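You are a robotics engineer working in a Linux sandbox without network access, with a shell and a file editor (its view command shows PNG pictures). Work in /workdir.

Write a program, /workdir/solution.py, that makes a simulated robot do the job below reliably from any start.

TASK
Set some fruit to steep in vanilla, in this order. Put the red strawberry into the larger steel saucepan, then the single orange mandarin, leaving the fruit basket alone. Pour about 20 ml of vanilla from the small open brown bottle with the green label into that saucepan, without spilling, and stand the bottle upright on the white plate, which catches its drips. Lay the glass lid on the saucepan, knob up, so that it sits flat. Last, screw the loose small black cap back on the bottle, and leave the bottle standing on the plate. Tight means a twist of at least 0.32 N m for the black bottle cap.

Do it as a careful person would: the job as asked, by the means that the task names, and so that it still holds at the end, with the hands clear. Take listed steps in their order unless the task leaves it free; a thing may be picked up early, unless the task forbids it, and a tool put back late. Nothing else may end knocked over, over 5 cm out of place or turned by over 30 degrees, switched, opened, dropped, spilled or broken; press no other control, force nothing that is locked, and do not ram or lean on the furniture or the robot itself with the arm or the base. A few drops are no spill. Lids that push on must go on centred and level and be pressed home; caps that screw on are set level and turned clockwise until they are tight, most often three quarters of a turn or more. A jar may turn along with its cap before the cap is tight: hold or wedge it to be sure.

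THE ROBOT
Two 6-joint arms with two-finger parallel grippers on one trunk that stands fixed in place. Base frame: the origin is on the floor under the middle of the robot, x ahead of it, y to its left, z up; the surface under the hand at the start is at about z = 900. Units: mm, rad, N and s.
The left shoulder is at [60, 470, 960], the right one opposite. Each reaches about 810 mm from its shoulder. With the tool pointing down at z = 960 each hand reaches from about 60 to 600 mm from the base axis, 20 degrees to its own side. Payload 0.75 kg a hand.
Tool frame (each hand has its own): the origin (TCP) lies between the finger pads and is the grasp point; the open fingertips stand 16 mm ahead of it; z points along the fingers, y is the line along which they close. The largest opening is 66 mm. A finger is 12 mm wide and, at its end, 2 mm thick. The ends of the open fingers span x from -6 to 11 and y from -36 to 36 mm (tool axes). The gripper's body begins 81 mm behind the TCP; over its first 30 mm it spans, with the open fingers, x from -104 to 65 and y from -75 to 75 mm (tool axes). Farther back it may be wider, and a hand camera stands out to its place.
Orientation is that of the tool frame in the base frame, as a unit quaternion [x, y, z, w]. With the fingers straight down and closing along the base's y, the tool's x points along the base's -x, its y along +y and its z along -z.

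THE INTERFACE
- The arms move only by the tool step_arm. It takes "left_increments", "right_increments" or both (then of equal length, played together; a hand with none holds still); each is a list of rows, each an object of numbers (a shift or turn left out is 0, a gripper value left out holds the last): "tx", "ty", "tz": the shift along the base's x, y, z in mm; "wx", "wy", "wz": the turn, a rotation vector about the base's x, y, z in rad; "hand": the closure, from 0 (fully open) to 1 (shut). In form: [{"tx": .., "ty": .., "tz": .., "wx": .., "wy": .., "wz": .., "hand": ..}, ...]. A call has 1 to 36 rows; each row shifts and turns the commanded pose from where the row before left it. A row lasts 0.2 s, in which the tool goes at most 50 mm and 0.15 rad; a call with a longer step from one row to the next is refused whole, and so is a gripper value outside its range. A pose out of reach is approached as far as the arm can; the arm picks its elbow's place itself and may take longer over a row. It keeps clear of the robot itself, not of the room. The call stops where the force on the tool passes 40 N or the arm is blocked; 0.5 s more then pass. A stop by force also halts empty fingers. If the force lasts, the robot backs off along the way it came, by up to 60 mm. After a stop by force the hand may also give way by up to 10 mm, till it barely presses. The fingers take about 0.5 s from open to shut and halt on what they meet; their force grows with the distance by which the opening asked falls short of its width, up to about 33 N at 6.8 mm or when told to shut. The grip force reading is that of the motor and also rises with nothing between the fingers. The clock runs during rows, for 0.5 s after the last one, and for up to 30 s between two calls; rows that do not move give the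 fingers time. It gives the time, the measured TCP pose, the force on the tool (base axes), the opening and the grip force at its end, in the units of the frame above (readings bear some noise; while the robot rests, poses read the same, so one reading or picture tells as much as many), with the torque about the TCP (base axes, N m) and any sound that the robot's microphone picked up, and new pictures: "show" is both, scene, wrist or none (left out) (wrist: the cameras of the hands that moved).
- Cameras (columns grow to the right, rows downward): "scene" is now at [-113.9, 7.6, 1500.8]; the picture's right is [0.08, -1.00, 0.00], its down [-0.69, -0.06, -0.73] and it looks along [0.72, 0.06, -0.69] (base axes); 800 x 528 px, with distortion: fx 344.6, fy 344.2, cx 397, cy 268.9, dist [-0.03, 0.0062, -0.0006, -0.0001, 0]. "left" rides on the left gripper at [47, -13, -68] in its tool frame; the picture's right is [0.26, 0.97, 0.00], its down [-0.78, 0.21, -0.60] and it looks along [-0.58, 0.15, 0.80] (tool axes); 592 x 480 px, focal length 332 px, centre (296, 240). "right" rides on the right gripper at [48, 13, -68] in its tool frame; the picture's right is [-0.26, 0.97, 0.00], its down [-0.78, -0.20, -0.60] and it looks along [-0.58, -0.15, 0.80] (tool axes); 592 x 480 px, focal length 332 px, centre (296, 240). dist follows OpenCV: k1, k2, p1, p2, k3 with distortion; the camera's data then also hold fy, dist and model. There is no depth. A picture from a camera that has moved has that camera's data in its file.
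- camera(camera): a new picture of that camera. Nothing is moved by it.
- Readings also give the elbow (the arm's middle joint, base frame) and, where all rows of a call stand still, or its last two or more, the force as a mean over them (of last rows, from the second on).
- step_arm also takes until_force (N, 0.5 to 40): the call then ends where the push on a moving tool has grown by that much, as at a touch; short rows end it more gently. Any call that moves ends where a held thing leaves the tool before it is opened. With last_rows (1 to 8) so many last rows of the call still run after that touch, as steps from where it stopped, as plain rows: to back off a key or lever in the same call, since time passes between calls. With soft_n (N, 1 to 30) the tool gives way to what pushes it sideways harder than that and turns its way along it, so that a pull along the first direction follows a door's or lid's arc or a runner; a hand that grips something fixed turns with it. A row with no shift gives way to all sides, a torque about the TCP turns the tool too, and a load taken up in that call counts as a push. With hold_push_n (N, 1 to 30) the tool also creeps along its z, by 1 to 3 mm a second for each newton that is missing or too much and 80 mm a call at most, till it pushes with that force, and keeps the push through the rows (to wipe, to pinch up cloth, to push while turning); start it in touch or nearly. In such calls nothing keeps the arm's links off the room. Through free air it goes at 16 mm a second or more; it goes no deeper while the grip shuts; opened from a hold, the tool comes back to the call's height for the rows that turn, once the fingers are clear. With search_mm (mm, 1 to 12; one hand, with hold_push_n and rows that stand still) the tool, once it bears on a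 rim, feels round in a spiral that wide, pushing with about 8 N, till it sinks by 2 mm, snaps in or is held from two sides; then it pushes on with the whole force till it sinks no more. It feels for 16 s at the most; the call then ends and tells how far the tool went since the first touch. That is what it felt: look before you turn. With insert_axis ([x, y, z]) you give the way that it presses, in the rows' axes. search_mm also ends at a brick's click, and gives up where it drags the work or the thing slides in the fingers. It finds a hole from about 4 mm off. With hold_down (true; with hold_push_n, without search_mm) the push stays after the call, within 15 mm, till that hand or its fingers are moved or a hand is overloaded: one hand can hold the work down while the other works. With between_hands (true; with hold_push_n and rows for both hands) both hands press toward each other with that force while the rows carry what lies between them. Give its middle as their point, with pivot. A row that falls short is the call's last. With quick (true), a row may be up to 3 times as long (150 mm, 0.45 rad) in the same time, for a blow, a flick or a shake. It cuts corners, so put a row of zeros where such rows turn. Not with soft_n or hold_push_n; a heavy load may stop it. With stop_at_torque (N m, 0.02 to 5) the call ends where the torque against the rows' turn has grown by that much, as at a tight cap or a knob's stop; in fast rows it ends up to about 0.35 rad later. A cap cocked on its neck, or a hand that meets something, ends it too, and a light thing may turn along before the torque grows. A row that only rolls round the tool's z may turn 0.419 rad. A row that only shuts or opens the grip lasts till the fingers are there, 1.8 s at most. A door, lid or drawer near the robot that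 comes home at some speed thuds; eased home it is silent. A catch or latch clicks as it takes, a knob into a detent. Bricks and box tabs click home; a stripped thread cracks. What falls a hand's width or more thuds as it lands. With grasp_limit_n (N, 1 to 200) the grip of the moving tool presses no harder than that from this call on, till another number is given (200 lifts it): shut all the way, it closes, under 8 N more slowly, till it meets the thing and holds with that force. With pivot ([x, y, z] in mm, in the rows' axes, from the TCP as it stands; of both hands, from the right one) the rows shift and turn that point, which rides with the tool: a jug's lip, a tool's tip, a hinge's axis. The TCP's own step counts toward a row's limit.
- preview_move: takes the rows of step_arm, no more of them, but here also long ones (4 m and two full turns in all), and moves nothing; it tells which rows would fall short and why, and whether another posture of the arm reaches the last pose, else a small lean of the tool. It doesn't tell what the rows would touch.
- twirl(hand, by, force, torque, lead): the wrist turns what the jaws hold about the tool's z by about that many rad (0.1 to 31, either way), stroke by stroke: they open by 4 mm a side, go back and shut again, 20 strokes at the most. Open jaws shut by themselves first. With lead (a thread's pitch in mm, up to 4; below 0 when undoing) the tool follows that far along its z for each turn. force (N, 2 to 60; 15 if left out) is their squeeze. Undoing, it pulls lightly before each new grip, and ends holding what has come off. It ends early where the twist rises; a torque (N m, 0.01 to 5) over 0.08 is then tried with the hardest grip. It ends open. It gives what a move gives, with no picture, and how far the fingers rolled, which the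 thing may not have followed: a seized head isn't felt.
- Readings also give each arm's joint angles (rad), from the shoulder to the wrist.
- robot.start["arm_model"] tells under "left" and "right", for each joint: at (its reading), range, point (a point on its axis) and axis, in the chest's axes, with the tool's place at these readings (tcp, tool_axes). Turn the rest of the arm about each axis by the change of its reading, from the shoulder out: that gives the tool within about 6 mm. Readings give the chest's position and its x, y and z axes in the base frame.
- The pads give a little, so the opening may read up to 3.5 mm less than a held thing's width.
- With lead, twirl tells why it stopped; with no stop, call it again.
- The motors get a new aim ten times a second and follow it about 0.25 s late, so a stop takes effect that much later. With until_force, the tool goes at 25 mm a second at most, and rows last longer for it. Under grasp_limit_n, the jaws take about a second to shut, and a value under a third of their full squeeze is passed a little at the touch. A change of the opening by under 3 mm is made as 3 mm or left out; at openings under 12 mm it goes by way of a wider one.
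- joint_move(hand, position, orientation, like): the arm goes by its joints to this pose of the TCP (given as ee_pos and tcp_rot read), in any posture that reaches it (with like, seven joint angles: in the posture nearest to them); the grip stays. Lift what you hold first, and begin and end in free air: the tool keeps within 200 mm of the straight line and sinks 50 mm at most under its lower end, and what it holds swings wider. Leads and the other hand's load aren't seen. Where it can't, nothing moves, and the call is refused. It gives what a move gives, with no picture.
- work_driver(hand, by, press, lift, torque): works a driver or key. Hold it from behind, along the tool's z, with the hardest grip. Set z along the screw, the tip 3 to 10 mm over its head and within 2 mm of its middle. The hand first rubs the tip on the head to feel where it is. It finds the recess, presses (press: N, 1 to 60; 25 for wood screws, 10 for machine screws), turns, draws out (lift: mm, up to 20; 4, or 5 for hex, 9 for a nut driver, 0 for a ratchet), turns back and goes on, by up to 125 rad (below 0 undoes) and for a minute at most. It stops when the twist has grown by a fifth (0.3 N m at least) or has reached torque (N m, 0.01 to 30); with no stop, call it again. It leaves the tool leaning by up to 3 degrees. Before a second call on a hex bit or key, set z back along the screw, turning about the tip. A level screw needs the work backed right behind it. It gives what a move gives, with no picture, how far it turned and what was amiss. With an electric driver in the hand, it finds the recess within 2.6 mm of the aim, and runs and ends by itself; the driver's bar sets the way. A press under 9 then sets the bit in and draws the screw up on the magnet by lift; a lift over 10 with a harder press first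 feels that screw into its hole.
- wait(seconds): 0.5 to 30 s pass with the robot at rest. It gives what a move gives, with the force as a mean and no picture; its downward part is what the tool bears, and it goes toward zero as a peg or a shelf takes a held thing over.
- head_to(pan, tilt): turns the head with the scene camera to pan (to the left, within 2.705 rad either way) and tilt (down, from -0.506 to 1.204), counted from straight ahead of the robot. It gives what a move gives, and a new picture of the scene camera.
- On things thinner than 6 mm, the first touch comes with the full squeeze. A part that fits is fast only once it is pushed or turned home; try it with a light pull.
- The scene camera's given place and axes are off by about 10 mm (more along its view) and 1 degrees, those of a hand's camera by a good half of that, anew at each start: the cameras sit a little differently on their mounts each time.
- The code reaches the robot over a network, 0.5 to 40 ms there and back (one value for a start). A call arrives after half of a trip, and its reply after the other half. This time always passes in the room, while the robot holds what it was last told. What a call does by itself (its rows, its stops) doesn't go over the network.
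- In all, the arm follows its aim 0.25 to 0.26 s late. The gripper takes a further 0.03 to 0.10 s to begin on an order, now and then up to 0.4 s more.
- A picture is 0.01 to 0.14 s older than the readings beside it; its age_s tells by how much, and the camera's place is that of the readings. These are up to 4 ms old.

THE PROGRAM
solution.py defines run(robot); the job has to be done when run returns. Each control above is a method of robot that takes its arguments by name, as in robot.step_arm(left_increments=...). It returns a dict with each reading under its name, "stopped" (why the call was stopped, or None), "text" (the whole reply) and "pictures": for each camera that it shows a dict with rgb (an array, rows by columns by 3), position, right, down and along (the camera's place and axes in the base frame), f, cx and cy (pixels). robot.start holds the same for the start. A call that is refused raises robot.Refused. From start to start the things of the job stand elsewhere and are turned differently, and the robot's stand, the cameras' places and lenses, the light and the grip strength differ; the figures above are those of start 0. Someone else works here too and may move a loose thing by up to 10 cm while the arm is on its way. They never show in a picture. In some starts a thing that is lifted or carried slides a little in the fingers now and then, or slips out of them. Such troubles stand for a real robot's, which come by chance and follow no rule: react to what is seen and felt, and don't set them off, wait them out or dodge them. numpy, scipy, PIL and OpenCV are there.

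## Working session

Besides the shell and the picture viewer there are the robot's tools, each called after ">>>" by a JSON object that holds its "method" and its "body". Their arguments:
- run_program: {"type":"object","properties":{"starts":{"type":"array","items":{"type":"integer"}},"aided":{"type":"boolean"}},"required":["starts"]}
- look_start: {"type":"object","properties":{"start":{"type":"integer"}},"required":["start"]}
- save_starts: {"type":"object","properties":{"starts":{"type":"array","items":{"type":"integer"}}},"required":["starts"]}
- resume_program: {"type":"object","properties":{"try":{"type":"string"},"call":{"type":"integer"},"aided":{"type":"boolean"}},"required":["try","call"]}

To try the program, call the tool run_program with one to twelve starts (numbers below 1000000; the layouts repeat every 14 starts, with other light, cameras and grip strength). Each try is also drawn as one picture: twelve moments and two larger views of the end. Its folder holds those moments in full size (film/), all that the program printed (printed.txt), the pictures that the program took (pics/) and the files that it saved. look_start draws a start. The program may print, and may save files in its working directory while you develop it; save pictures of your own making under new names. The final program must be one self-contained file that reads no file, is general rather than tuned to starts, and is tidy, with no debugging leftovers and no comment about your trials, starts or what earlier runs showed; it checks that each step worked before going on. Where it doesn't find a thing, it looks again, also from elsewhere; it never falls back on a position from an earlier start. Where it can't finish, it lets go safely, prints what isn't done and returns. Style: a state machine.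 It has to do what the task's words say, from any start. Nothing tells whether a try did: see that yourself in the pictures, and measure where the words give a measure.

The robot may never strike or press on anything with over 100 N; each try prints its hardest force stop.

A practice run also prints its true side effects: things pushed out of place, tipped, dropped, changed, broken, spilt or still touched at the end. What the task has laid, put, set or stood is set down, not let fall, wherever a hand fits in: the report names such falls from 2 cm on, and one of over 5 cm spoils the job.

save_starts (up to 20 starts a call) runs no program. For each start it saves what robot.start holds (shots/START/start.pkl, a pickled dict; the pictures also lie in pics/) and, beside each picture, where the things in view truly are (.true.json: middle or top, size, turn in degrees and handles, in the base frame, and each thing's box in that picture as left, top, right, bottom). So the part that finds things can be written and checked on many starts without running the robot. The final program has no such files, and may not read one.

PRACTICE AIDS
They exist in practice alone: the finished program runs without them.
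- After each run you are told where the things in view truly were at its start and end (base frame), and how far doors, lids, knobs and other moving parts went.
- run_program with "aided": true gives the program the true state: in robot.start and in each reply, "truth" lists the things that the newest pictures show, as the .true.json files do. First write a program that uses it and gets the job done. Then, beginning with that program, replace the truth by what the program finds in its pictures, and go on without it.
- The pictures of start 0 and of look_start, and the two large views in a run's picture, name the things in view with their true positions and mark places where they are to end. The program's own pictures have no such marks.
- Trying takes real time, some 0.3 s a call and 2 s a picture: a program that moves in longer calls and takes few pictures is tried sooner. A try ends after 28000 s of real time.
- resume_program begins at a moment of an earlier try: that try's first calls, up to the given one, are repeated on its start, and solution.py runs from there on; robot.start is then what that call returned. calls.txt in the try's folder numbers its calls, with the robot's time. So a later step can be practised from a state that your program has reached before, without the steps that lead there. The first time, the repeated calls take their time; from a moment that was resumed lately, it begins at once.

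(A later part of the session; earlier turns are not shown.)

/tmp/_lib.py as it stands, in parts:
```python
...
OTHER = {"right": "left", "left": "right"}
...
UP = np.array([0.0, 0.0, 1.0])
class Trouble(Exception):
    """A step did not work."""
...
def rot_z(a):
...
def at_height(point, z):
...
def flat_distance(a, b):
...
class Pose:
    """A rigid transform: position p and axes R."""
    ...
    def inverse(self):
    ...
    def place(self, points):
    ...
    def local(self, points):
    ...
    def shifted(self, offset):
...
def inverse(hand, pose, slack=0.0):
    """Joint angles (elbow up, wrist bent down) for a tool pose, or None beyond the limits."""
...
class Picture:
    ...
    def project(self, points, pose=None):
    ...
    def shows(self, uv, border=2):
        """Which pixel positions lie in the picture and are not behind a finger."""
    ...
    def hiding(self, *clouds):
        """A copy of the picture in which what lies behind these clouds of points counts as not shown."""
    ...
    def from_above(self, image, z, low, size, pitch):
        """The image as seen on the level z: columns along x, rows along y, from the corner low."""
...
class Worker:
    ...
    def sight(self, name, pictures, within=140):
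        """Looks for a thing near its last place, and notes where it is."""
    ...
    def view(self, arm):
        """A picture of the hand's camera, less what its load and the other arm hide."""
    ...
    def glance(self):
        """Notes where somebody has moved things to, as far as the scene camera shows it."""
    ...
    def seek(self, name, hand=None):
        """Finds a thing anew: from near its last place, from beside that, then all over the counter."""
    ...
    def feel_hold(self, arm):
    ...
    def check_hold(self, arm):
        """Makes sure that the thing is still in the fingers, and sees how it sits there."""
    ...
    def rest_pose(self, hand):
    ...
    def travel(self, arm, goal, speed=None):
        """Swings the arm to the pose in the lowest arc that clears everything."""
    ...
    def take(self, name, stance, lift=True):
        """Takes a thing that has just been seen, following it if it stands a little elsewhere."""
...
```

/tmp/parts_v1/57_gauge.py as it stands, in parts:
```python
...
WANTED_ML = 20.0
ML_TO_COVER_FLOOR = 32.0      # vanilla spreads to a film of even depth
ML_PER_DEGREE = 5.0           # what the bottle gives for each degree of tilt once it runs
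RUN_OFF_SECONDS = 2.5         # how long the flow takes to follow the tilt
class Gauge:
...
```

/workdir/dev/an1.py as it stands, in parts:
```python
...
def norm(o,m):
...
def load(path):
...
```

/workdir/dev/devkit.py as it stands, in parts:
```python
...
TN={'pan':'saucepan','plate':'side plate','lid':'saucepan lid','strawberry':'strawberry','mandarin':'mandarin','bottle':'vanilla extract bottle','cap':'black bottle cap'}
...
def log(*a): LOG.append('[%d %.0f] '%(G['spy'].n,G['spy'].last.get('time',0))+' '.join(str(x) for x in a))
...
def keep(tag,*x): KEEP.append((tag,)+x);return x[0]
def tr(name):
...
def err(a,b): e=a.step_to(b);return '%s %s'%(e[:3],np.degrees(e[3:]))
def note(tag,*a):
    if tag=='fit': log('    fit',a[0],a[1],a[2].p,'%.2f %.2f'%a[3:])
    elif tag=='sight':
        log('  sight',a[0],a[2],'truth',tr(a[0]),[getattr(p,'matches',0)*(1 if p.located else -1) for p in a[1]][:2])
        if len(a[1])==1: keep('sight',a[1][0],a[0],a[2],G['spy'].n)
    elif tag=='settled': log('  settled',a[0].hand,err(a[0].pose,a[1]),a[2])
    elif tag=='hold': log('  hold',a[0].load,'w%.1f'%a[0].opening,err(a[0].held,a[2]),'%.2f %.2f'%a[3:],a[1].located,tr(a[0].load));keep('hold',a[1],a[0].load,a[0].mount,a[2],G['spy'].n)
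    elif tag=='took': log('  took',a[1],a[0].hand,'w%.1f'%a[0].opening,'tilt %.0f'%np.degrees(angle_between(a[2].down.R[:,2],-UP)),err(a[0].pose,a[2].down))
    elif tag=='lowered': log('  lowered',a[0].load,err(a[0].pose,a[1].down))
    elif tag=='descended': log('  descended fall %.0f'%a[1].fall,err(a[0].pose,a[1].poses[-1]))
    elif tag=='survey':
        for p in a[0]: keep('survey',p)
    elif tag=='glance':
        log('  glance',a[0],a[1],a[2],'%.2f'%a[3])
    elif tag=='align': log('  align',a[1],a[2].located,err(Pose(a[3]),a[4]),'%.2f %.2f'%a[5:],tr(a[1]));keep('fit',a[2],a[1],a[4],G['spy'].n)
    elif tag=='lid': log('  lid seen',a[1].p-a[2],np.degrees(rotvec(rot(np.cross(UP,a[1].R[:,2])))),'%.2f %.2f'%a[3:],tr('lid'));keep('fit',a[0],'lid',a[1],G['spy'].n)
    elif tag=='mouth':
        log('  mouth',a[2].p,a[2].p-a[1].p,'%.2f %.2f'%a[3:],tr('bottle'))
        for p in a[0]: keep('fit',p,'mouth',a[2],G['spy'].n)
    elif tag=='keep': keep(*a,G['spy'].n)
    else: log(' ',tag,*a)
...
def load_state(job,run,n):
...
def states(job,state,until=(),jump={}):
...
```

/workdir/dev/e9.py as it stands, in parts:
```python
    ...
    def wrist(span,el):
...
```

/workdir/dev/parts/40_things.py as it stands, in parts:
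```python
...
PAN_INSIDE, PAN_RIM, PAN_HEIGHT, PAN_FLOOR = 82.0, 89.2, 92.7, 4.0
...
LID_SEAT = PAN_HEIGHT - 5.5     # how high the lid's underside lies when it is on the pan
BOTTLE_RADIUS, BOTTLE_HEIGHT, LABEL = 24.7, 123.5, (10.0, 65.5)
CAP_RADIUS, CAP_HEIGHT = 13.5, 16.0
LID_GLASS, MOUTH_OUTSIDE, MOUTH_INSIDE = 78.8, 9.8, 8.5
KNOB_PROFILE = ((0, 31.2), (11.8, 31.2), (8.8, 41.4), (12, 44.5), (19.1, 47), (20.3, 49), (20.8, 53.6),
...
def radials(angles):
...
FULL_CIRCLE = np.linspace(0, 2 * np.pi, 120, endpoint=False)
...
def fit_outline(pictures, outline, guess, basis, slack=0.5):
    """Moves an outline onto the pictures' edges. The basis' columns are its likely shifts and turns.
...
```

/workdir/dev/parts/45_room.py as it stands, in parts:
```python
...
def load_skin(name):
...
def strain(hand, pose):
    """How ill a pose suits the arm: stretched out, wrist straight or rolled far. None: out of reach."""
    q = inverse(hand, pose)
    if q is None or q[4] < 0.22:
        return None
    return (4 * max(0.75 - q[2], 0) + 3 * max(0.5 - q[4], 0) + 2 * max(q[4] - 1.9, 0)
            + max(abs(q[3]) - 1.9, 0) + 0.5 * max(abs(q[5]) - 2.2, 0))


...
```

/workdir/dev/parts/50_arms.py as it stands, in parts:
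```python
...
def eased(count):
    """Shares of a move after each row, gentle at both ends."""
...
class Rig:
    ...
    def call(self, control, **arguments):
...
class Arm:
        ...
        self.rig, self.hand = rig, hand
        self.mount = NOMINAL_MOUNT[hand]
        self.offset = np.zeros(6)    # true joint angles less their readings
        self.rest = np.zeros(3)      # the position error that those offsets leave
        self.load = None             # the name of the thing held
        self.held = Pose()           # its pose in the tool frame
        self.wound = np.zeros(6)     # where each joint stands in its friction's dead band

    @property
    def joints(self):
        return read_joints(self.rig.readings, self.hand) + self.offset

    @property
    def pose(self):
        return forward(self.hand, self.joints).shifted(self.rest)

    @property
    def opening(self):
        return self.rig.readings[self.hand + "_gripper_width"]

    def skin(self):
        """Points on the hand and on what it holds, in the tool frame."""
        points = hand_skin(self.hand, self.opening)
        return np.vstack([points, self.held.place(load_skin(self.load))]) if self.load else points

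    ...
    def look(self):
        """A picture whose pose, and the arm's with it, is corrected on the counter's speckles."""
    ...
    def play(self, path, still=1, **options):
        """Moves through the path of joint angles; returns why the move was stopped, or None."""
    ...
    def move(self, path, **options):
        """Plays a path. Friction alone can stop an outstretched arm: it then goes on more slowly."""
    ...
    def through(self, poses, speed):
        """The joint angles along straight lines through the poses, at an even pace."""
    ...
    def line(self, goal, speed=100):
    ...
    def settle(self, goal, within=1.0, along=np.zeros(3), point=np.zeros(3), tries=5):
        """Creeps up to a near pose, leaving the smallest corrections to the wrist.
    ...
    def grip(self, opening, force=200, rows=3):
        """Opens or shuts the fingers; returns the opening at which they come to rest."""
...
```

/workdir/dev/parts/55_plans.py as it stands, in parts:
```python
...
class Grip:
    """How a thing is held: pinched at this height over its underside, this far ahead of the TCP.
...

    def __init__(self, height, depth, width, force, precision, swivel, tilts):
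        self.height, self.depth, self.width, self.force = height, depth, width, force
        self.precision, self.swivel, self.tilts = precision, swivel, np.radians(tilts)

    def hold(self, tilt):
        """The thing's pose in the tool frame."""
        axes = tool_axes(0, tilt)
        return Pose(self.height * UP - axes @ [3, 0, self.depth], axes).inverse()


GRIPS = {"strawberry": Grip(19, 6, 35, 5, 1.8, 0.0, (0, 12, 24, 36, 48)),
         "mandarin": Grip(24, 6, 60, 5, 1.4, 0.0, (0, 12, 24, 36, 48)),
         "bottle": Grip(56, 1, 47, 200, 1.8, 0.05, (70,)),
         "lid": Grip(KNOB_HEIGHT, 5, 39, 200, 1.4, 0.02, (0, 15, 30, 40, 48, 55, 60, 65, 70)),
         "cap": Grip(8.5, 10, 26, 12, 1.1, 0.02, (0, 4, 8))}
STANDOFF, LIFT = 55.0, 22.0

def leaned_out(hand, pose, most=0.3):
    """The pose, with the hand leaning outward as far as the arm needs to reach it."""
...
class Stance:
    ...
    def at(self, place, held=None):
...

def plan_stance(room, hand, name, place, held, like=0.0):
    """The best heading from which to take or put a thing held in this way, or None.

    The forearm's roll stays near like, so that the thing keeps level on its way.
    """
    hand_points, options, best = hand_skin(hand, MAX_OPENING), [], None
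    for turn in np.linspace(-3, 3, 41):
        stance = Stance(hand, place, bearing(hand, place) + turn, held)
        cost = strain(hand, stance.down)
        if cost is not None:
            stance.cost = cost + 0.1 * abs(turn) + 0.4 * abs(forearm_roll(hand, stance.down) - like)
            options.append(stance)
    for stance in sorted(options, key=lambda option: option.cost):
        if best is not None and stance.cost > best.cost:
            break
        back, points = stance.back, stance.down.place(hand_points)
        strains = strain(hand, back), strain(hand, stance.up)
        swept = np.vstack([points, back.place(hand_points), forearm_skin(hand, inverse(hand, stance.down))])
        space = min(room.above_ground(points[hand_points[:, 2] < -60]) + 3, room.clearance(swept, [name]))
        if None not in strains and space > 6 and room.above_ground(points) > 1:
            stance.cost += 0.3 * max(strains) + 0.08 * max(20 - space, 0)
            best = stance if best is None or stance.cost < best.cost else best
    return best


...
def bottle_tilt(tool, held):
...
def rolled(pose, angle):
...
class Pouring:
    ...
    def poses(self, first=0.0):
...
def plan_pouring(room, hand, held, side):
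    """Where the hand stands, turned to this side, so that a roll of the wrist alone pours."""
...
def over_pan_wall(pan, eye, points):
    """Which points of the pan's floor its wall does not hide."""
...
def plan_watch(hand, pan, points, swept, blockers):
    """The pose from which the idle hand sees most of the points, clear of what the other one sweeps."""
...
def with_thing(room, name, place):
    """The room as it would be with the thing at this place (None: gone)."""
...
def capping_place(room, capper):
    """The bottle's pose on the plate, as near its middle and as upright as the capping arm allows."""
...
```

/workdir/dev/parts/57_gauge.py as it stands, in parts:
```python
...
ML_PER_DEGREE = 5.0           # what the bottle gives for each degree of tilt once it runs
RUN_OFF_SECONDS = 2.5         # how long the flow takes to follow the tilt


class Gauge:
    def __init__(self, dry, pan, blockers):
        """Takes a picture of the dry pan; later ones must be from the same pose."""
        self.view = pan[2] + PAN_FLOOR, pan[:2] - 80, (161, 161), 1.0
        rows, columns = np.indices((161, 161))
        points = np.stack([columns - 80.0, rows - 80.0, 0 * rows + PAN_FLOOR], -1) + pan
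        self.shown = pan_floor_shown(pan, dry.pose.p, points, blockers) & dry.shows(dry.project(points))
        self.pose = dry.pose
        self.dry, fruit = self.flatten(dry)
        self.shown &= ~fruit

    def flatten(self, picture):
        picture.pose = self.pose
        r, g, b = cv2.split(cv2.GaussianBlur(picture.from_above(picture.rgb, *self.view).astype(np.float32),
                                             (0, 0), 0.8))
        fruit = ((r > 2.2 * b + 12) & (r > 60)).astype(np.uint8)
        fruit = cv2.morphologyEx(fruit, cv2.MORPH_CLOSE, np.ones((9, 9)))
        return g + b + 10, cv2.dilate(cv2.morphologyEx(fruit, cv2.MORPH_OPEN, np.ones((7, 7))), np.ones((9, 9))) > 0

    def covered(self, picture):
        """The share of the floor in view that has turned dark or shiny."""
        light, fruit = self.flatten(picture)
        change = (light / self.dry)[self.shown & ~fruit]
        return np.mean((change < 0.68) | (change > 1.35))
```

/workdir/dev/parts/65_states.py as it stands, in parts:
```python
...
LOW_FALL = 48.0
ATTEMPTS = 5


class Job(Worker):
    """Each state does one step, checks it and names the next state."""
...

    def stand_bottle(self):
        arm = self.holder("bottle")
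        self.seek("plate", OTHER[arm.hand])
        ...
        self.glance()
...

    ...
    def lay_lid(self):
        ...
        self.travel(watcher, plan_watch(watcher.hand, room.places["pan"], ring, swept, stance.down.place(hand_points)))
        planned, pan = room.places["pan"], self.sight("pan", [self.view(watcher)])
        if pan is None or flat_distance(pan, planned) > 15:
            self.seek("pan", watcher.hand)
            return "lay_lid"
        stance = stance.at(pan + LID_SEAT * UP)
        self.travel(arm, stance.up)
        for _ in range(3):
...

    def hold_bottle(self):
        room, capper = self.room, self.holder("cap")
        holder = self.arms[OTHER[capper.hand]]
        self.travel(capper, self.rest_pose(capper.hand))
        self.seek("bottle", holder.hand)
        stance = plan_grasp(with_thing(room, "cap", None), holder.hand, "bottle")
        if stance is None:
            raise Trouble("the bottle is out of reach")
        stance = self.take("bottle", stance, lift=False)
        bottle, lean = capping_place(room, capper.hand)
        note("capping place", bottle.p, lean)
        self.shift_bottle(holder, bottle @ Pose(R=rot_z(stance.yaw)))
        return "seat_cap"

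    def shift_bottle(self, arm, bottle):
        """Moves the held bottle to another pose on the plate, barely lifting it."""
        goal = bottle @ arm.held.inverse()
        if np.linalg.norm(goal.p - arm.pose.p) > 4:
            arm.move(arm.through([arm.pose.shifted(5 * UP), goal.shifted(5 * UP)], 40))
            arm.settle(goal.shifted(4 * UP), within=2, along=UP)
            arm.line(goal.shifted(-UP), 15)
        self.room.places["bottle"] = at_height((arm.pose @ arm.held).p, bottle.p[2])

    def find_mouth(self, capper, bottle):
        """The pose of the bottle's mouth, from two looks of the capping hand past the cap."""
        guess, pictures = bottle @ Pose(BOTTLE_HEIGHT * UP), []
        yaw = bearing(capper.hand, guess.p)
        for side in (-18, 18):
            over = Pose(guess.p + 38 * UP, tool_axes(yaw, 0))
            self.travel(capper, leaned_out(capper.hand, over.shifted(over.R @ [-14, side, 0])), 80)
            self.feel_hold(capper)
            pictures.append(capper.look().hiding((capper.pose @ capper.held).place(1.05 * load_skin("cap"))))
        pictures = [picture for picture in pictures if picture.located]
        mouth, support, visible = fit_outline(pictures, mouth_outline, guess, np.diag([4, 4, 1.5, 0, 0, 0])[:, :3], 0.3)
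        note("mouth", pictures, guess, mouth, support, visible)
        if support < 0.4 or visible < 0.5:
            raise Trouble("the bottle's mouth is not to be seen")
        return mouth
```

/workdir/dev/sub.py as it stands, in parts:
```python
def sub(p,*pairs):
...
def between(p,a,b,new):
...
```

```bash
cd /workdir/dev; cat e5.py | head -60; cat ../runs/009_start3/printed.txt | tail -32 | cut -c1-150; python - <<'E'
import pickle,numpy as np,cv2
K=pickle.load(open('/workdir/runs/009_start3/keep.pkl','rb'))
P=[k for k in K if k[0]=='pour'];print(len(P),[type(x) for x in P[0]])
ims=[k[1]['rgb'] for k in P]
idx=np.linspace(len(P)*0.25,len(P)-1,8).astype(int);print(idx,[P[i][2:] for i in idx])
im=np.vstack([np.hstack([ims[i] for i in idx[r:r+4]]) for r in (0,4)])
cv2.imwrite('/tmp/a.png',cv2.resize(im,None,fx=0.6,fy=0.6,interpolation=cv2.INTER_AREA)[...,::-1])
E
```

```text
STOP=88
def body(rig,spy):
    P=startup(rig);where,(plate,pan,lid)=tomap(spy,P)
    R,L=rig.arms['right'],rig.arms['left']
    rb=bearing('right',pan)
    bottle=at_height(where('vanilla extract bottle'),900)
    yaw=bearing('right',bottle)-0.4;G=Pose(bottle+[0,0,50],tool_axes(yaw,np.radians(60)))
    pre=G.shifted(-70*G.R[:,2]+[0,0,10])
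    R.swing(pre.shifted([0,0,100]));R.look();R.line(pre);R.look();R.settle(pre)
    R.line(G,50);R.look()
    R.grip(0);R.look()
    held=R.pose.inverse()@Pose(bottle)
    R.line(G.shifted([0,0,150]),50);R.look()
    mouth=at_height(pan,1070)-25*heading(rb)
    def pourpose(psi):
        Rt=tool_axes(rb-0.35,np.radians(72),-psi);R0=tool_axes(rb-0.35,np.radians(72),-1.6)
        return Pose(mouth-R0@held.place([0,0,123.5]),Rt)
    tilt=lambda:np.degrees(angle_between((R.pose@held).R[:,2],UP))
    if STOP:
        R.swing(pourpose(0).shifted([0,0,30]),80);R.line(pourpose(1.0),60);R.settle(pourpose(1.0))
        L.swing(polar_pose('left',bearing('left',pan),600,1170,0.9,-2.95));keep('obs',L.look(),pan)
        while tilt()<STOP:
            R.play([R.joints-[0,0,0,0,0,0.02 if tilt()>77 else 0.06]],still=5)
            if tilt()>77:
                keep('pour',L.picture(),tilt(),rig.readings['time']);rig.call('wait',seconds=2);keep('pour',L.picture(),tilt(),rig.readings['time'])
        print(tilt(),spy.truth['vanilla extract bottle']['tilt'],spy.truth['saucepan'])
        for k in range(3): rig.call('wait',seconds=3);keep('pour',L.picture(),tilt(),rig.readings['time'])
        R.play([R.joints+[0,0,0,0,0,0.1*k] for k in range(1,6)])
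        for k in range(3): rig.call('wait',seconds=3);keep('after',L.picture(),tilt(),rig.readings['time'])
        park(L);R.swing(pourpose(0).shifted([0,0,30]),80)
    mouth=np.array([520,-330,1000.]);rb=bearing('right',mouth)-0.1
    R.swing(pourpose(0).shifted([0,0,100]),80);R.line(pourpose(1.0),60)
    R.play([R.joints-[0,0,0,0,0,0.06*k] for k in range(1,28)]);rig.call('wait',seconds=15);print(tilt())
89.10431195180247 89 {'name': 'saucepan', 'centre': [693.0, 30.0, 949.0], 'size': [344.0, 178.0, 97.0], 'yaw': 0.0, 'tilt': 0, 'foot_top_z': [900.0, 9
124.51986658262913
25 [<class 'str'>, <class 'dict'>, <class 'numpy.float64'>, <class 'float'>]
[ 6  8 11 13 16 18 21 24] [(np.float64(81.25410463309225), 145.3), (np.float64(82.59520207882703), 149.6), (np.float64(83.60504102331446), 156.3), (np.float64(84.62102351357355), 160.6), (np.float64(87.05968720124686), 166.6), (np.float64(87.86534695125926), 170.8), (np.float64(89.10431195180247), 177.6), (np.float64(89.0982077510409), 188.2)]
```

View /tmp/a.png

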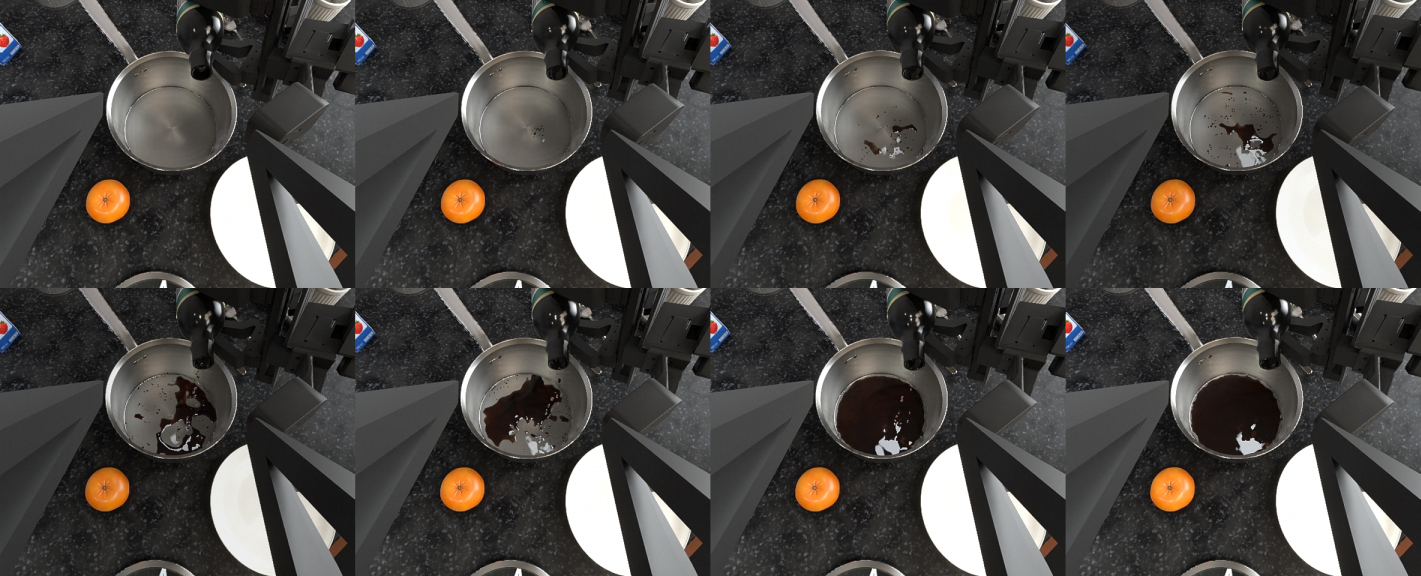

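```bash
cd /workdir/dev; cat > /tmp/ed.py <<'E'
from sub import *
sub('45_room.py',
('''    return (4 * max(0.75 - q[2], 0) + 3 * max''','''    return (3 * max(0.75 - q[2], 0) + 0.8 * max(1.2 - q[2], 0) + 3 * max'''),
(''' + 2 * max(q[4] - 1.9, 0)
            + max(abs''','''
            + 2 * max(q[4] - 1.9, 0) + max(abs'''))
sub('55_plans.py',
('''    def __init__(self, height, depth, width, force, precision, swivel, tilts):
        self.height, self.depth, self.width, self.force = height, depth, width, force
''','''    def __init__(self, height, depth, width, force, precision, swivel, tilts, aside=3.0):
        self.height, self.pinch, self.width, self.force = height, np.array([aside, 0, depth]), width, force
'''),
('axes @ [3, 0, self.depth]','axes @ self.pinch'),
('''(0, 4, 8))}
''','''(0, 4, 8), 0.5)}
STEADYING = Grip(61, 7, 47, 200, 1.8, 0.05, (75,)).hold(np.radians(75))
TWISTING = Grip(8.5, 11, 26, 12, 1.1, 0.02, (0,), 0.0).hold(0)
'''),
('''def plan_stance(room, hand, name, place, held, like=0.0):
    """The best heading from which to take or put a thing held in this way, or None.

    The forearm's roll stays near like, so that the thing keeps level on its way.
    """''','''def plan_stance(room, hand, name, place, held, like=0.0, onward=None):
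    """The best heading from which to take or put a thing held in this way, or None.

    The forearm's roll stays near like, so that the thing keeps level on its way. The hand must
    also be able to shift the thing to the place onward.
    """'''),
('''        cost = strain(hand, stance.down)
        if cost is not None:
            stance.cost = cost + 0.1''','''        strains = [strain(hand, stance.at(spot).down) for spot in (place, onward) if spot is not None]
        if None not in strains:
            stance.cost = sum(strains) + 0.1'''),
)
between('57_gauge.py','class Gauge:',None,'''class Gauge:
    def __init__(self, dry, pan):
        """Takes a picture of the dry pan; later ones must be from the same pose."""
        self.view = pan[2] + PAN_FLOOR, pan[:2] - 80, (161, 161), 1.0
        rows, columns = np.indices((161, 161))
        points = np.stack([columns - 80.0, rows - 80.0, 0 * rows + PAN_FLOOR], -1) + pan
        self.shown = over_pan_wall(pan, dry.pose.p, points) & dry.shows(dry.project(points))
        self.pose = dry.pose
        self.dry, fruit = self.flatten(dry)
        self.shown &= ~fruit

    def flatten(self, picture):
        picture.pose = self.pose
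        flat = cv2.GaussianBlur(picture.from_above(picture.rgb, *self.view).astype(np.float32), (0, 0), 0.8)
        fruit = ((flat[..., 0] > 2.2 * flat[..., 2] + 12) & (flat[..., 0] > 60)).astype(np.uint8)
        fruit = cv2.morphologyEx(fruit, cv2.MORPH_CLOSE, np.ones((9, 9)))
        fruit = cv2.dilate(cv2.morphologyEx(fruit, cv2.MORPH_OPEN, np.ones((7, 7))), np.ones((9, 9)))
        return np.log(flat + 10), fruit > 0

    def millilitres(self, picture):
        """From the share of the floor in view that has turned dark or shiny."""
        light, fruit = self.flatten(picture)
        change = np.abs(light - self.dry).max(2)[self.shown & ~fruit]
        return ML_TO_COVER_FLOOR * np.mean(change > 0.3)
''')
sub('65_states.py',
('''    def stand_bottle(self):''','''    def pour(self):
        arm, room = self.holder("bottle"), self.room
        watcher = self.arms[OTHER[arm.hand]]
        self.glance()
        pan = room.places["pan"]
        pouring = plan_pouring(room, arm.hand, arm.held, self.side)
        if pouring is None:
            raise Trouble("the pan is out of reach")
        swept = np.vstack([pose.place(arm.skin()) for pose in pouring.poses()])
        floor = pan + PAN_FLOOR * UP + np.vstack([radius * radials(FULL_CIRCLE[::4]) for radius in (25, 45, 60, 70)])
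        self.travel(watcher, plan_watch(watcher.hand, pan, floor, swept, pouring.poses()[-2].place(arm.skin())))
        self.confirm_pan(watcher, pan)
        self.travel(arm, pouring.upright)
        self.check_hold(arm)
        arm.settle(pouring.upright, within=4)
        self.confirm_pan(watcher, pan)
        upright = arm.joints
        try:
            self.dose(arm, watcher, pouring.way)
        finally:
            self.tip(arm, pouring.way, 55, 60)
            self.rig.call("wait", seconds=1.5)
            note("keep", "after", watcher.picture())
            arm.move(np.linspace(arm.joints, np.r_[arm.joints[:5], upright[5]], 12)[1:])
        note("keep", "after", watcher.picture())
        return "stand_bottle"

    def confirm_pan(self, watcher, planned):
        pan = self.sight("pan", [self.view(watcher)])
        if pan is None or flat_distance(pan, planned) > 12:
            raise Trouble("the pan has moved")
        return pan

    def tip(self, arm, way, degrees, speed):
        """Rolls the wrist alone till the bottle is tilted so far, at so many degrees a second."""
        rolls = way * np.linspace(-0.8, 1.8, 66)
        tilts = np.degrees([bottle_tilt(rolled(arm.pose, roll), arm.held) for roll in rolls])
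        rising = slice(tilts[:tilts.argmax() + 1].argmin(), tilts.argmax() + 1)
        roll = np.interp(degrees, tilts[rising], rolls[rising])
        shares = eased(int(np.degrees(abs(roll)) / (0.2 * speed)) + 1)
        arm.move(arm.joints + np.outer(shares * roll, [0, 0, 0, 0, 0, 1]))

    def dose(self, arm, watcher, way):
        """Tips the bottle on in small steps till the pan's floor shows enough vanilla."""
        tilt, onset, pending = DRY_TILT, None, 0.0
        self.tip(arm, way, tilt, 18)
        load = (arm.pose @ arm.held).place(load_skin("bottle"))
        dry = self.view(watcher).hiding(load[:48], load[48:])
        note("dry", dry, self.room.places["pan"])
        gauge = Gauge(dry, self.room.places["pan"])
        for _ in range(60):
            step = 1.0 if onset is None else np.clip((WANTED_ML - self.poured - pending) / ML_PER_DEGREE, 0, 1)
            began, tilt = self.rig.readings["time"], tilt + step
            self.tip(arm, way, tilt, 10)
            self.rig.call("wait", seconds=0.8)
            self.feel_hold(arm)
            picture = watcher.picture()
            self.poured = gauge.millilitres(picture)
            if onset is None and self.poured > 0.5:
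                onset, pending = tilt, ML_PER_DEGREE * 0.5
            if onset is not None:
                pending = (pending + step * ML_PER_DEGREE) * np.exp((began - self.rig.readings["time"]) / RUN_OFF_SECONDS)
            note("pouring", picture, tilt, np.degrees(bottle_tilt(arm.pose, arm.held)), self.poured, pending)
            if self.poured > WANTED_ML - 1 or tilt > (onset or 100) + 5.5 or tilt > 104:
                return

    def stand_bottle(self):'''),
('''        planned, pan = room.places["pan"], self.sight("pan", [self.view(watcher)])
        if pan is None or flat_distance(pan, planned) > 15:
            self.seek("pan", watcher.hand)
            return "lay_lid"
        stance = stance.at(pan + LID_SEAT * UP)
''','''        stance = stance.at(self.confirm_pan(watcher, room.places["pan"]) + LID_SEAT * UP)
'''))
sub('57_gauge.py',('RUN_OFF_SECONDS = 2.5 ','DRY_TILT = 74.0               # degrees up to which nothing runs out\nRUN_OFF_SECONDS = 2.5 '))
between('65_states.py','    def hold_bottle(self):',None,'''    def hold_bottle(self):
        room, capper = self.room, self.holder("cap")
        holder = self.arms[OTHER[capper.hand]]
        self.travel(capper, self.rest_pose(capper.hand))
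        self.seek("bottle", holder.hand)
        bottle, _ = capping_place(room, capper.hand)
        stance = plan_stance(with_thing(room, "cap", None), holder.hand, "bottle", room.places["bottle"],
                             STEADYING, onward=bottle.p)
        if stance is None:
            raise Trouble("the bottle is out of reach")
        stance = self.take("bottle", stance, lift=False)
        self.shift_bottle(holder, bottle @ Pose(R=rot_z(stance.yaw)))
        return "seat_cap"

    def shift_bottle(self, arm, bottle):
        """Moves the held bottle to another pose on the plate, barely lifting it."""
        goal = bottle @ arm.held.inverse()
        if np.linalg.norm(goal.p - arm.pose.p) > 4:
            arm.move(arm.through([arm.pose.shifted(5 * UP), goal.shifted(4 * UP)], 40))
            arm.settle(goal.shifted(3 * UP), within=2, along=UP)
        arm.line(goal.shifted(-4 * UP), 15)
        note("shifted", (arm.pose @ arm.held).p, bottle.p)
        self.room.places["bottle"] = at_height((arm.pose @ arm.held).p, bottle.p[2])

    def mouth_guess(self, holder):
        """The bottle's mouth, turned so that the capping hand's bulk lies over the holder's wrist."""
        return holder.pose @ holder.held @ Pose(BOTTLE_HEIGHT * UP, rot_z(np.pi))

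    def find_mouth(self, capper, guess):
        """The pose of the bottle's mouth, from two looks of the capping hand past the cap."""
        pictures = []
        for side in (-18, 18):
            over = guess @ Pose([14, side, 30]) @ capper.held.inverse()
            self.travel(capper, leaned_out(capper.hand, over), 80)
            self.feel_hold(capper)
            pictures.append(capper.look().hiding((capper.pose @ capper.held).place(1.05 * load_skin("cap"))))
        pictures = [picture for picture in pictures if picture.located]
        mouth, support, visible = fit_outline(pictures, mouth_outline, guess, np.diag([4, 4, 1.5, 0, 0, 0])[:, :3], 0.3)
        note("mouth", pictures, guess, mouth, support, visible)
        if support < 0.35 or visible < 0.5:
            raise Trouble("the bottle's mouth is not to be seen")
        return mouth

    def seat_cap(self):
        capper, holder = self.holder("cap"), self.holder("bottle")
        mouth = self.find_mouth(capper, self.mouth_guess(holder))
        self.check_hold(capper)
        axis = mouth.R[:, 2]

        def tool(height):
            return mouth @ Pose(height * UP) @ capper.held.inverse()
        capper.line(tool(10), 40)
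        capper.settle(tool(5), within=1.0, along=axis, point=capper.held.p)
        capper.look()
        capper.settle(tool(4), within=0.6, along=axis, point=capper.held.p)
        for _ in range(3):
            capper.line(tool(-CAP_SEAT - 4), 15)
            depth = -mouth.local((capper.pose @ capper.held).p)[2]
            note("seating", mouth.local((capper.pose @ capper.held).p))
            if depth > CAP_SEAT - 1.5:
                break
        else:
            raise Trouble("the cap does not go onto the neck")
        capper.load = None
        capper.grip(GRIPS["cap"].width + 10)
        self.cap_seat = mouth @ Pose(-min(depth, CAP_SEAT + 2) * UP)
        return "tighten_cap"

    def tighten_cap(self):
        holder = self.holder("bottle")
        capper = self.arms[OTHER[holder.hand]]
        middle = self.cap_seat @ TWISTING.inverse()
        for _ in range(MOST_STROKES):
            capper.line(rolled(middle, -STROKE / 2), 450)
            capper.settle(rolled(middle, -STROKE / 2), within=1.2, point=TWISTING.p, tries=2)
            capper.grip(0, rows=1)
            before = capper.twist
            path = capper.joints + np.outer(np.linspace(0, STROKE, 13)[1:], [0, 0, 0, 0, 0, 1])
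            stopped = capper.play(path, stop_at_torque=0.3)
            note("stroke", capper, before, stopped)
            if stopped:
                for _ in range(8):
                    capper.play([capper.joints + [0, 0, 0, 0, 0, 0.02]], still=2)
                    note("stroke", capper, before, None)
                return "done"
            capper.grip(GRIPS["cap"].width + 10, rows=1)
        raise Trouble("the cap does not get tight")
''')
sub('65_states.py',('ATTEMPTS = 5\n','ATTEMPTS = 5\nCAP_SEAT = 9.7          # how far the loose cap sinks over the neck\nSTROKE, MOST_STROKES = 1.2, 16\n'))
sub('50_arms.py',('''    def skin(self):''','''    @property
    def twist(self):
        """The torque with which the hand turns something clockwise about the tool's z."""
        return -np.dot(self.rig.readings[self.hand + "_moment"], self.pose.R[:, 2])

    def skin(self):'''))
sub('40_things.py',('78.8, 9.8, 8.5','78.8, 10.0, 8.5'))
E
PYTHONPATH=. python /tmp/ed.py
python - <<'E'
s=open('/workdir/dev/devkit.py').read()
s=s.replace("    elif tag=='keep':","""    elif tag=='dry': keep('dry',a[0],a[1],G['spy'].n)
    elif tag=='pouring': log('  pouring tilt %.1f %.1f V %.1f pending %.1f'%a[1:],tr('bottle'));keep('pour',a[0],a[2],G['spy'].last['time'],G['spy'].n)
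    elif tag=='seating': log('  seating',a[0],rel())
    elif tag=='stroke': log('  stroke q5 %.2f w %.1f twist %.2f -> %.2f'%(a[0].joints[5],a[0].opening,a[1],a[0].twist),rel(a[0].hand),bool(a[2]))
    elif tag=='keep':""").replace("def note(tag,*a):","""def rel(hand=None):
    spy=G['spy']
    if not spy.truth: return ''
    spy.camera(camera=hand or [a.hand for a in G['job'].arms.values() if a.load=='cap'][0]);c,b=spy.truth[TN['cap']],spy.truth[TN['bottle']]
    return 'cap-bottle %s tilts %s %s yaws %s %s b %s'%(np.array(c['centre'])-b['centre'],c.get('tilt'),b.get('tilt'),c['yaw'],b['yaw'],b['centre'])
def note(tag,*a):""")
open('/workdir/dev/devkit.py','w').write(s)
E
cat > e13.py <<'E'
def body(job,spy):
    G['strict']=1
    load_state(job,'015_start1',109)
    states(job,'take_cap')
E
./exp.sh e13.py
cat > lg.sh <<'E'
#!/bin/bash
# lg.sh run [from-state]
grep -v '^\[[0-9 ]*\]     fit' /workdir/runs/$1/log.txt | sed -n "/STATE $2/,\$p" | cut -c1-${3:-170}
E
chmod +x lg.sh
```

```text
(no output)
```

>>> {"method": "resume_program", "body": {"try": "015_start1", "call": 109, "aided": true}}

```text
start 1: the program ran to its end; ended at 271 s after 81 calls; force stops 1, the hardest at 40 N; side effects: vanilla bottle is still touched; vanilla bottle/cap is still touched; picture: runs/018_start1/film.png
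truly, at the start (base frame, mm): strawberry middle [339.0, -162.0, 922.0], turned 32.0 degrees; saucepan middle [714.0, 128.0, 949.0], turned -7.0 degrees; mandarin middle [580.0, 300.0, 923.0], turned -90.0 degrees; vanilla extract bottle middle [408.0, -121.0, 962.0], turned 107.0 degrees; side plate middle [373.0, 76.0, 910.0], turned 176.0 degrees; saucepan lid middle [399.0, 334.0, 929.0], turned 1.0 degrees; black bottle cap middle [321.0, 80.0, 914.0], turned 176.0 degrees
truly, at the end (base frame, mm): strawberry middle [339.0, -162.0, 922.0], turned 32.0 degrees; saucepan middle [714.0, 128.0, 949.0], turned -7.0 degrees; mandarin middle [580.0, 300.0, 923.0], turned -90.0 degrees; vanilla extract bottle middle [371.0, 78.0, 968.0], turned 95.0 degrees; side plate middle [373.0, 76.0, 910.0], turned 176.0 degrees; saucepan lid middle [632.0, 138.0, 1015.0], turned -34.0 degrees; black bottle cap middle [372.0, 78.0, 1025.0], turned 26.0 degrees; spoon middle [690.0, -35.0, 909.0], turned 2.0 degrees; teaspoon middle [680.0, -100.0, 907.0], turned -4.0 degrees; whisk middle [730.0, -190.0, 927.0], turned 3.0 degrees
truly, parts that move: top baking drawer slides from 0 (shut) to 380 (open) mm: 0 at the start, 0 to 0 on the way, 0 at the end; dial turns from 0 (shut) to 355 (open) degrees: 0 at the start, 0 to 0 on the way, 0 at the end; hob minus key slides from 0 (shut) to 2 (open) mm: -0 at the start, -0 to -0 on the way, -0 at the end; second baking drawer slides from 0 (shut) to 380 (open) mm: 0 at the start, 0 to 0 on the way, 0 at the end; back right ring key slides from 0 (shut) to 2 (open) mm: -0 at the start, -0 to -0 on the way, -0 at the end
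[173 262] STOP stopped in row 10 (left hand): the torque grew by the amount asked; the commanded pose is now t spans [521, 579]
sim 271 s, real 286 s
```

```bash
cd /workdir/dev; ./lg.sh 018_start1 hold_bottle
```

```text
[123 184] STATE hold_bottle
[126 195]   sight bottle [387.8  37.9 906. ] truth ([386.0, 41.0, 968.0], 0) [1447]
[128 200]   align bottle False [-1.4 -0.9 -2.1] [-0.3 -0.2  0.3] 0.97 0.66 ([386.0, 41.0, 968.0], 0)
[130 202]   settled right [-1.7 -0.3 -0.8] [-0.2  0.1  0.2] 1
[132 204]   align bottle False [ 0.6 -0.5  0.6] [ 0.1  0.1 -0.1] 1.07 0.61 ([386.0, 41.0, 968.0], 0)
[133 205]   settled right [ 0.6  0.2 -1.4] [-0.2  0.3  0. ] 1
[134 206]   took bottle right w47.0 tilt 75 [-0.4 -0.3 -1.1] [-0.1  0.1  0.2]
[135 206]   hold bottle w47.0 [ 0.  -0.2  0.6] [-0.  -0.1  0.1] 0.68 0.69 False ([387.0, 41.0, 968.0], 0)
[136 209]   settled right [ 0.7  1.2 -0.2] [ 0.2  0.5 -0.2] 0
[137 210]   shifted [374.2  73.9 906.2] [374.6  73.  906. ]
[137 210] STATE seat_cap
[141 217]   mouth [ 374.8   73.5 1029.4] [ 0.7  0.  -0.3] 0.56 2.00 ([373.0, 76.0, 968.0], 0)
[142 217]   hold cap w25.9 [-0.5  0.2  1.1] [ 0.1 -0.4  0. ] 0.70 0.59 True ([392.0, 68.0, 1068.0], 6)
[145 221]   settled left [ 0.1  0.5 -0.5] [-0.2 -0.  -0.1] 2
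[146 221]   settled left [-0.1 -0.4 -1.7] [-0.2  0.  -0.2] 0
[148 224]   seating [ -0.1   0.7 -10. ] cap-bottle [ 0.  0. 60.] tilts 0 0 yaws -70.0 96.0 b [373.0, 77.0, 968.0]
[149 225] STATE tighten_cap
[151 228]   settled left [0.2 0.5 0.7] [-0.2  0.2 -0.1] 1
[154 232]   stroke q5 0.94 w 25.7 twist 0.01 -> 0.08 cap-bottle [ 1.  0. 59.] tilts 1 0 yaws -139.0 95.0 b [373.0, 77.0, 968.0] False
[157 238]   settled left [0.5 0.7 0.6] [-0.2 -0.3 -0.2] 1
[160 242]   stroke q5 0.94 w 25.7 twist -0.06 -> 0.10 cap-bottle [ 0. -1. 58.] tilts 1 1 yaws 152.0 95.0 b [372.0, 78.0, 969.0] False
[164 248]   settled left [-0.9 -0.4  0.6] [-0.3 -0.1 -0.1] 1
[167 252]   stroke q5 0.94 w 25.9 twist 0.02 -> 0.10 cap-bottle [ 1. -1. 58.] tilts 1 1 yaws 83.0 95.0 b [370.0, 80.0, 970.0] False
[168 253] TRUTH moved black bottle cap [371.0, 79.0, 1028.0] [370.0, 79.0, 1025.0] 1 tcp [array([373.6,  71.5, 975.6]), array([ 372.6,   75.3, 1039.2])]
[171 258]   settled left [ 0.3  1.  -1.4] [ 0.2  0.  -0. ] 1
[173 262] STOP stopped in row 10 (left hand): the torque grew by the amount asked; the commanded pose is now t spans [521, 579]
[174 262]   stroke q5 0.65 w 25.9 twist 0.02 -> -0.10 cap-bottle [ 0. -1. 57.] tilts 1 1 yaws 31.0 96.0 b [370.0, 79.0, 968.0] True
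[176 263]   stroke q5 0.65 w 25.9 twist 0.02 -> 0.16 cap-bottle [ 0. -1. 57.] tilts 1 1 yaws 31.0 95.0 b [371.0, 79.0, 968.0] False
[178 264]   stroke q5 0.66 w 25.9 twist 0.02 -> 0.35 cap-bottle [ 0. -1. 57.] tilts 1 1 yaws 31.0 95.0 b [371.0, 79.0, 968.0] False
[180 265]   stroke q5 0.67 w 25.9 twist 0.02 -> 0.52 cap-bottle [ 0. -1. 57.] tilts 1 1 yaws 30.0 95.0 b [371.0, 79.0, 968.0] False
[182 266]   stroke q5 0.69 w 25.9 twist 0.02 -> 0.54 cap-bottle [ 0. -1. 57.] tilts 1 1 yaws 29.0 95.0 b [371.0, 79.0, 968.0] False
[184 268]   stroke q5 0.71 w 25.9 twist 0.02 -> 0.60 cap-bottle [ 0.  0. 57.] tilts 0 1 yaws 28.0 95.0 b [371.0, 78.0, 968.0] False
[186 269]   stroke q5 0.72 w 25.9 twist 0.02 -> 0.59 cap-bottle [ 0.  0. 57.] tilts 0 0 yaws 27.0 95.0 b [371.0, 78.0, 968.0] False
[188 270]   stroke q5 0.74 w 25.9 twist 0.02 -> 0.59 cap-bottle [ 1.  0. 57.] tilts 0 0 yaws 26.0 95.0 b [371.0, 78.0, 968.0] False
[190 271]   stroke q5 0.76 w 25.9 twist 0.02 -> 0.66 cap-bottle [ 1.  0. 57.] tilts 0 0 yaws 26.0 95.0 b [371.0, 78.0, 968.0] False
[190 271] END done
```

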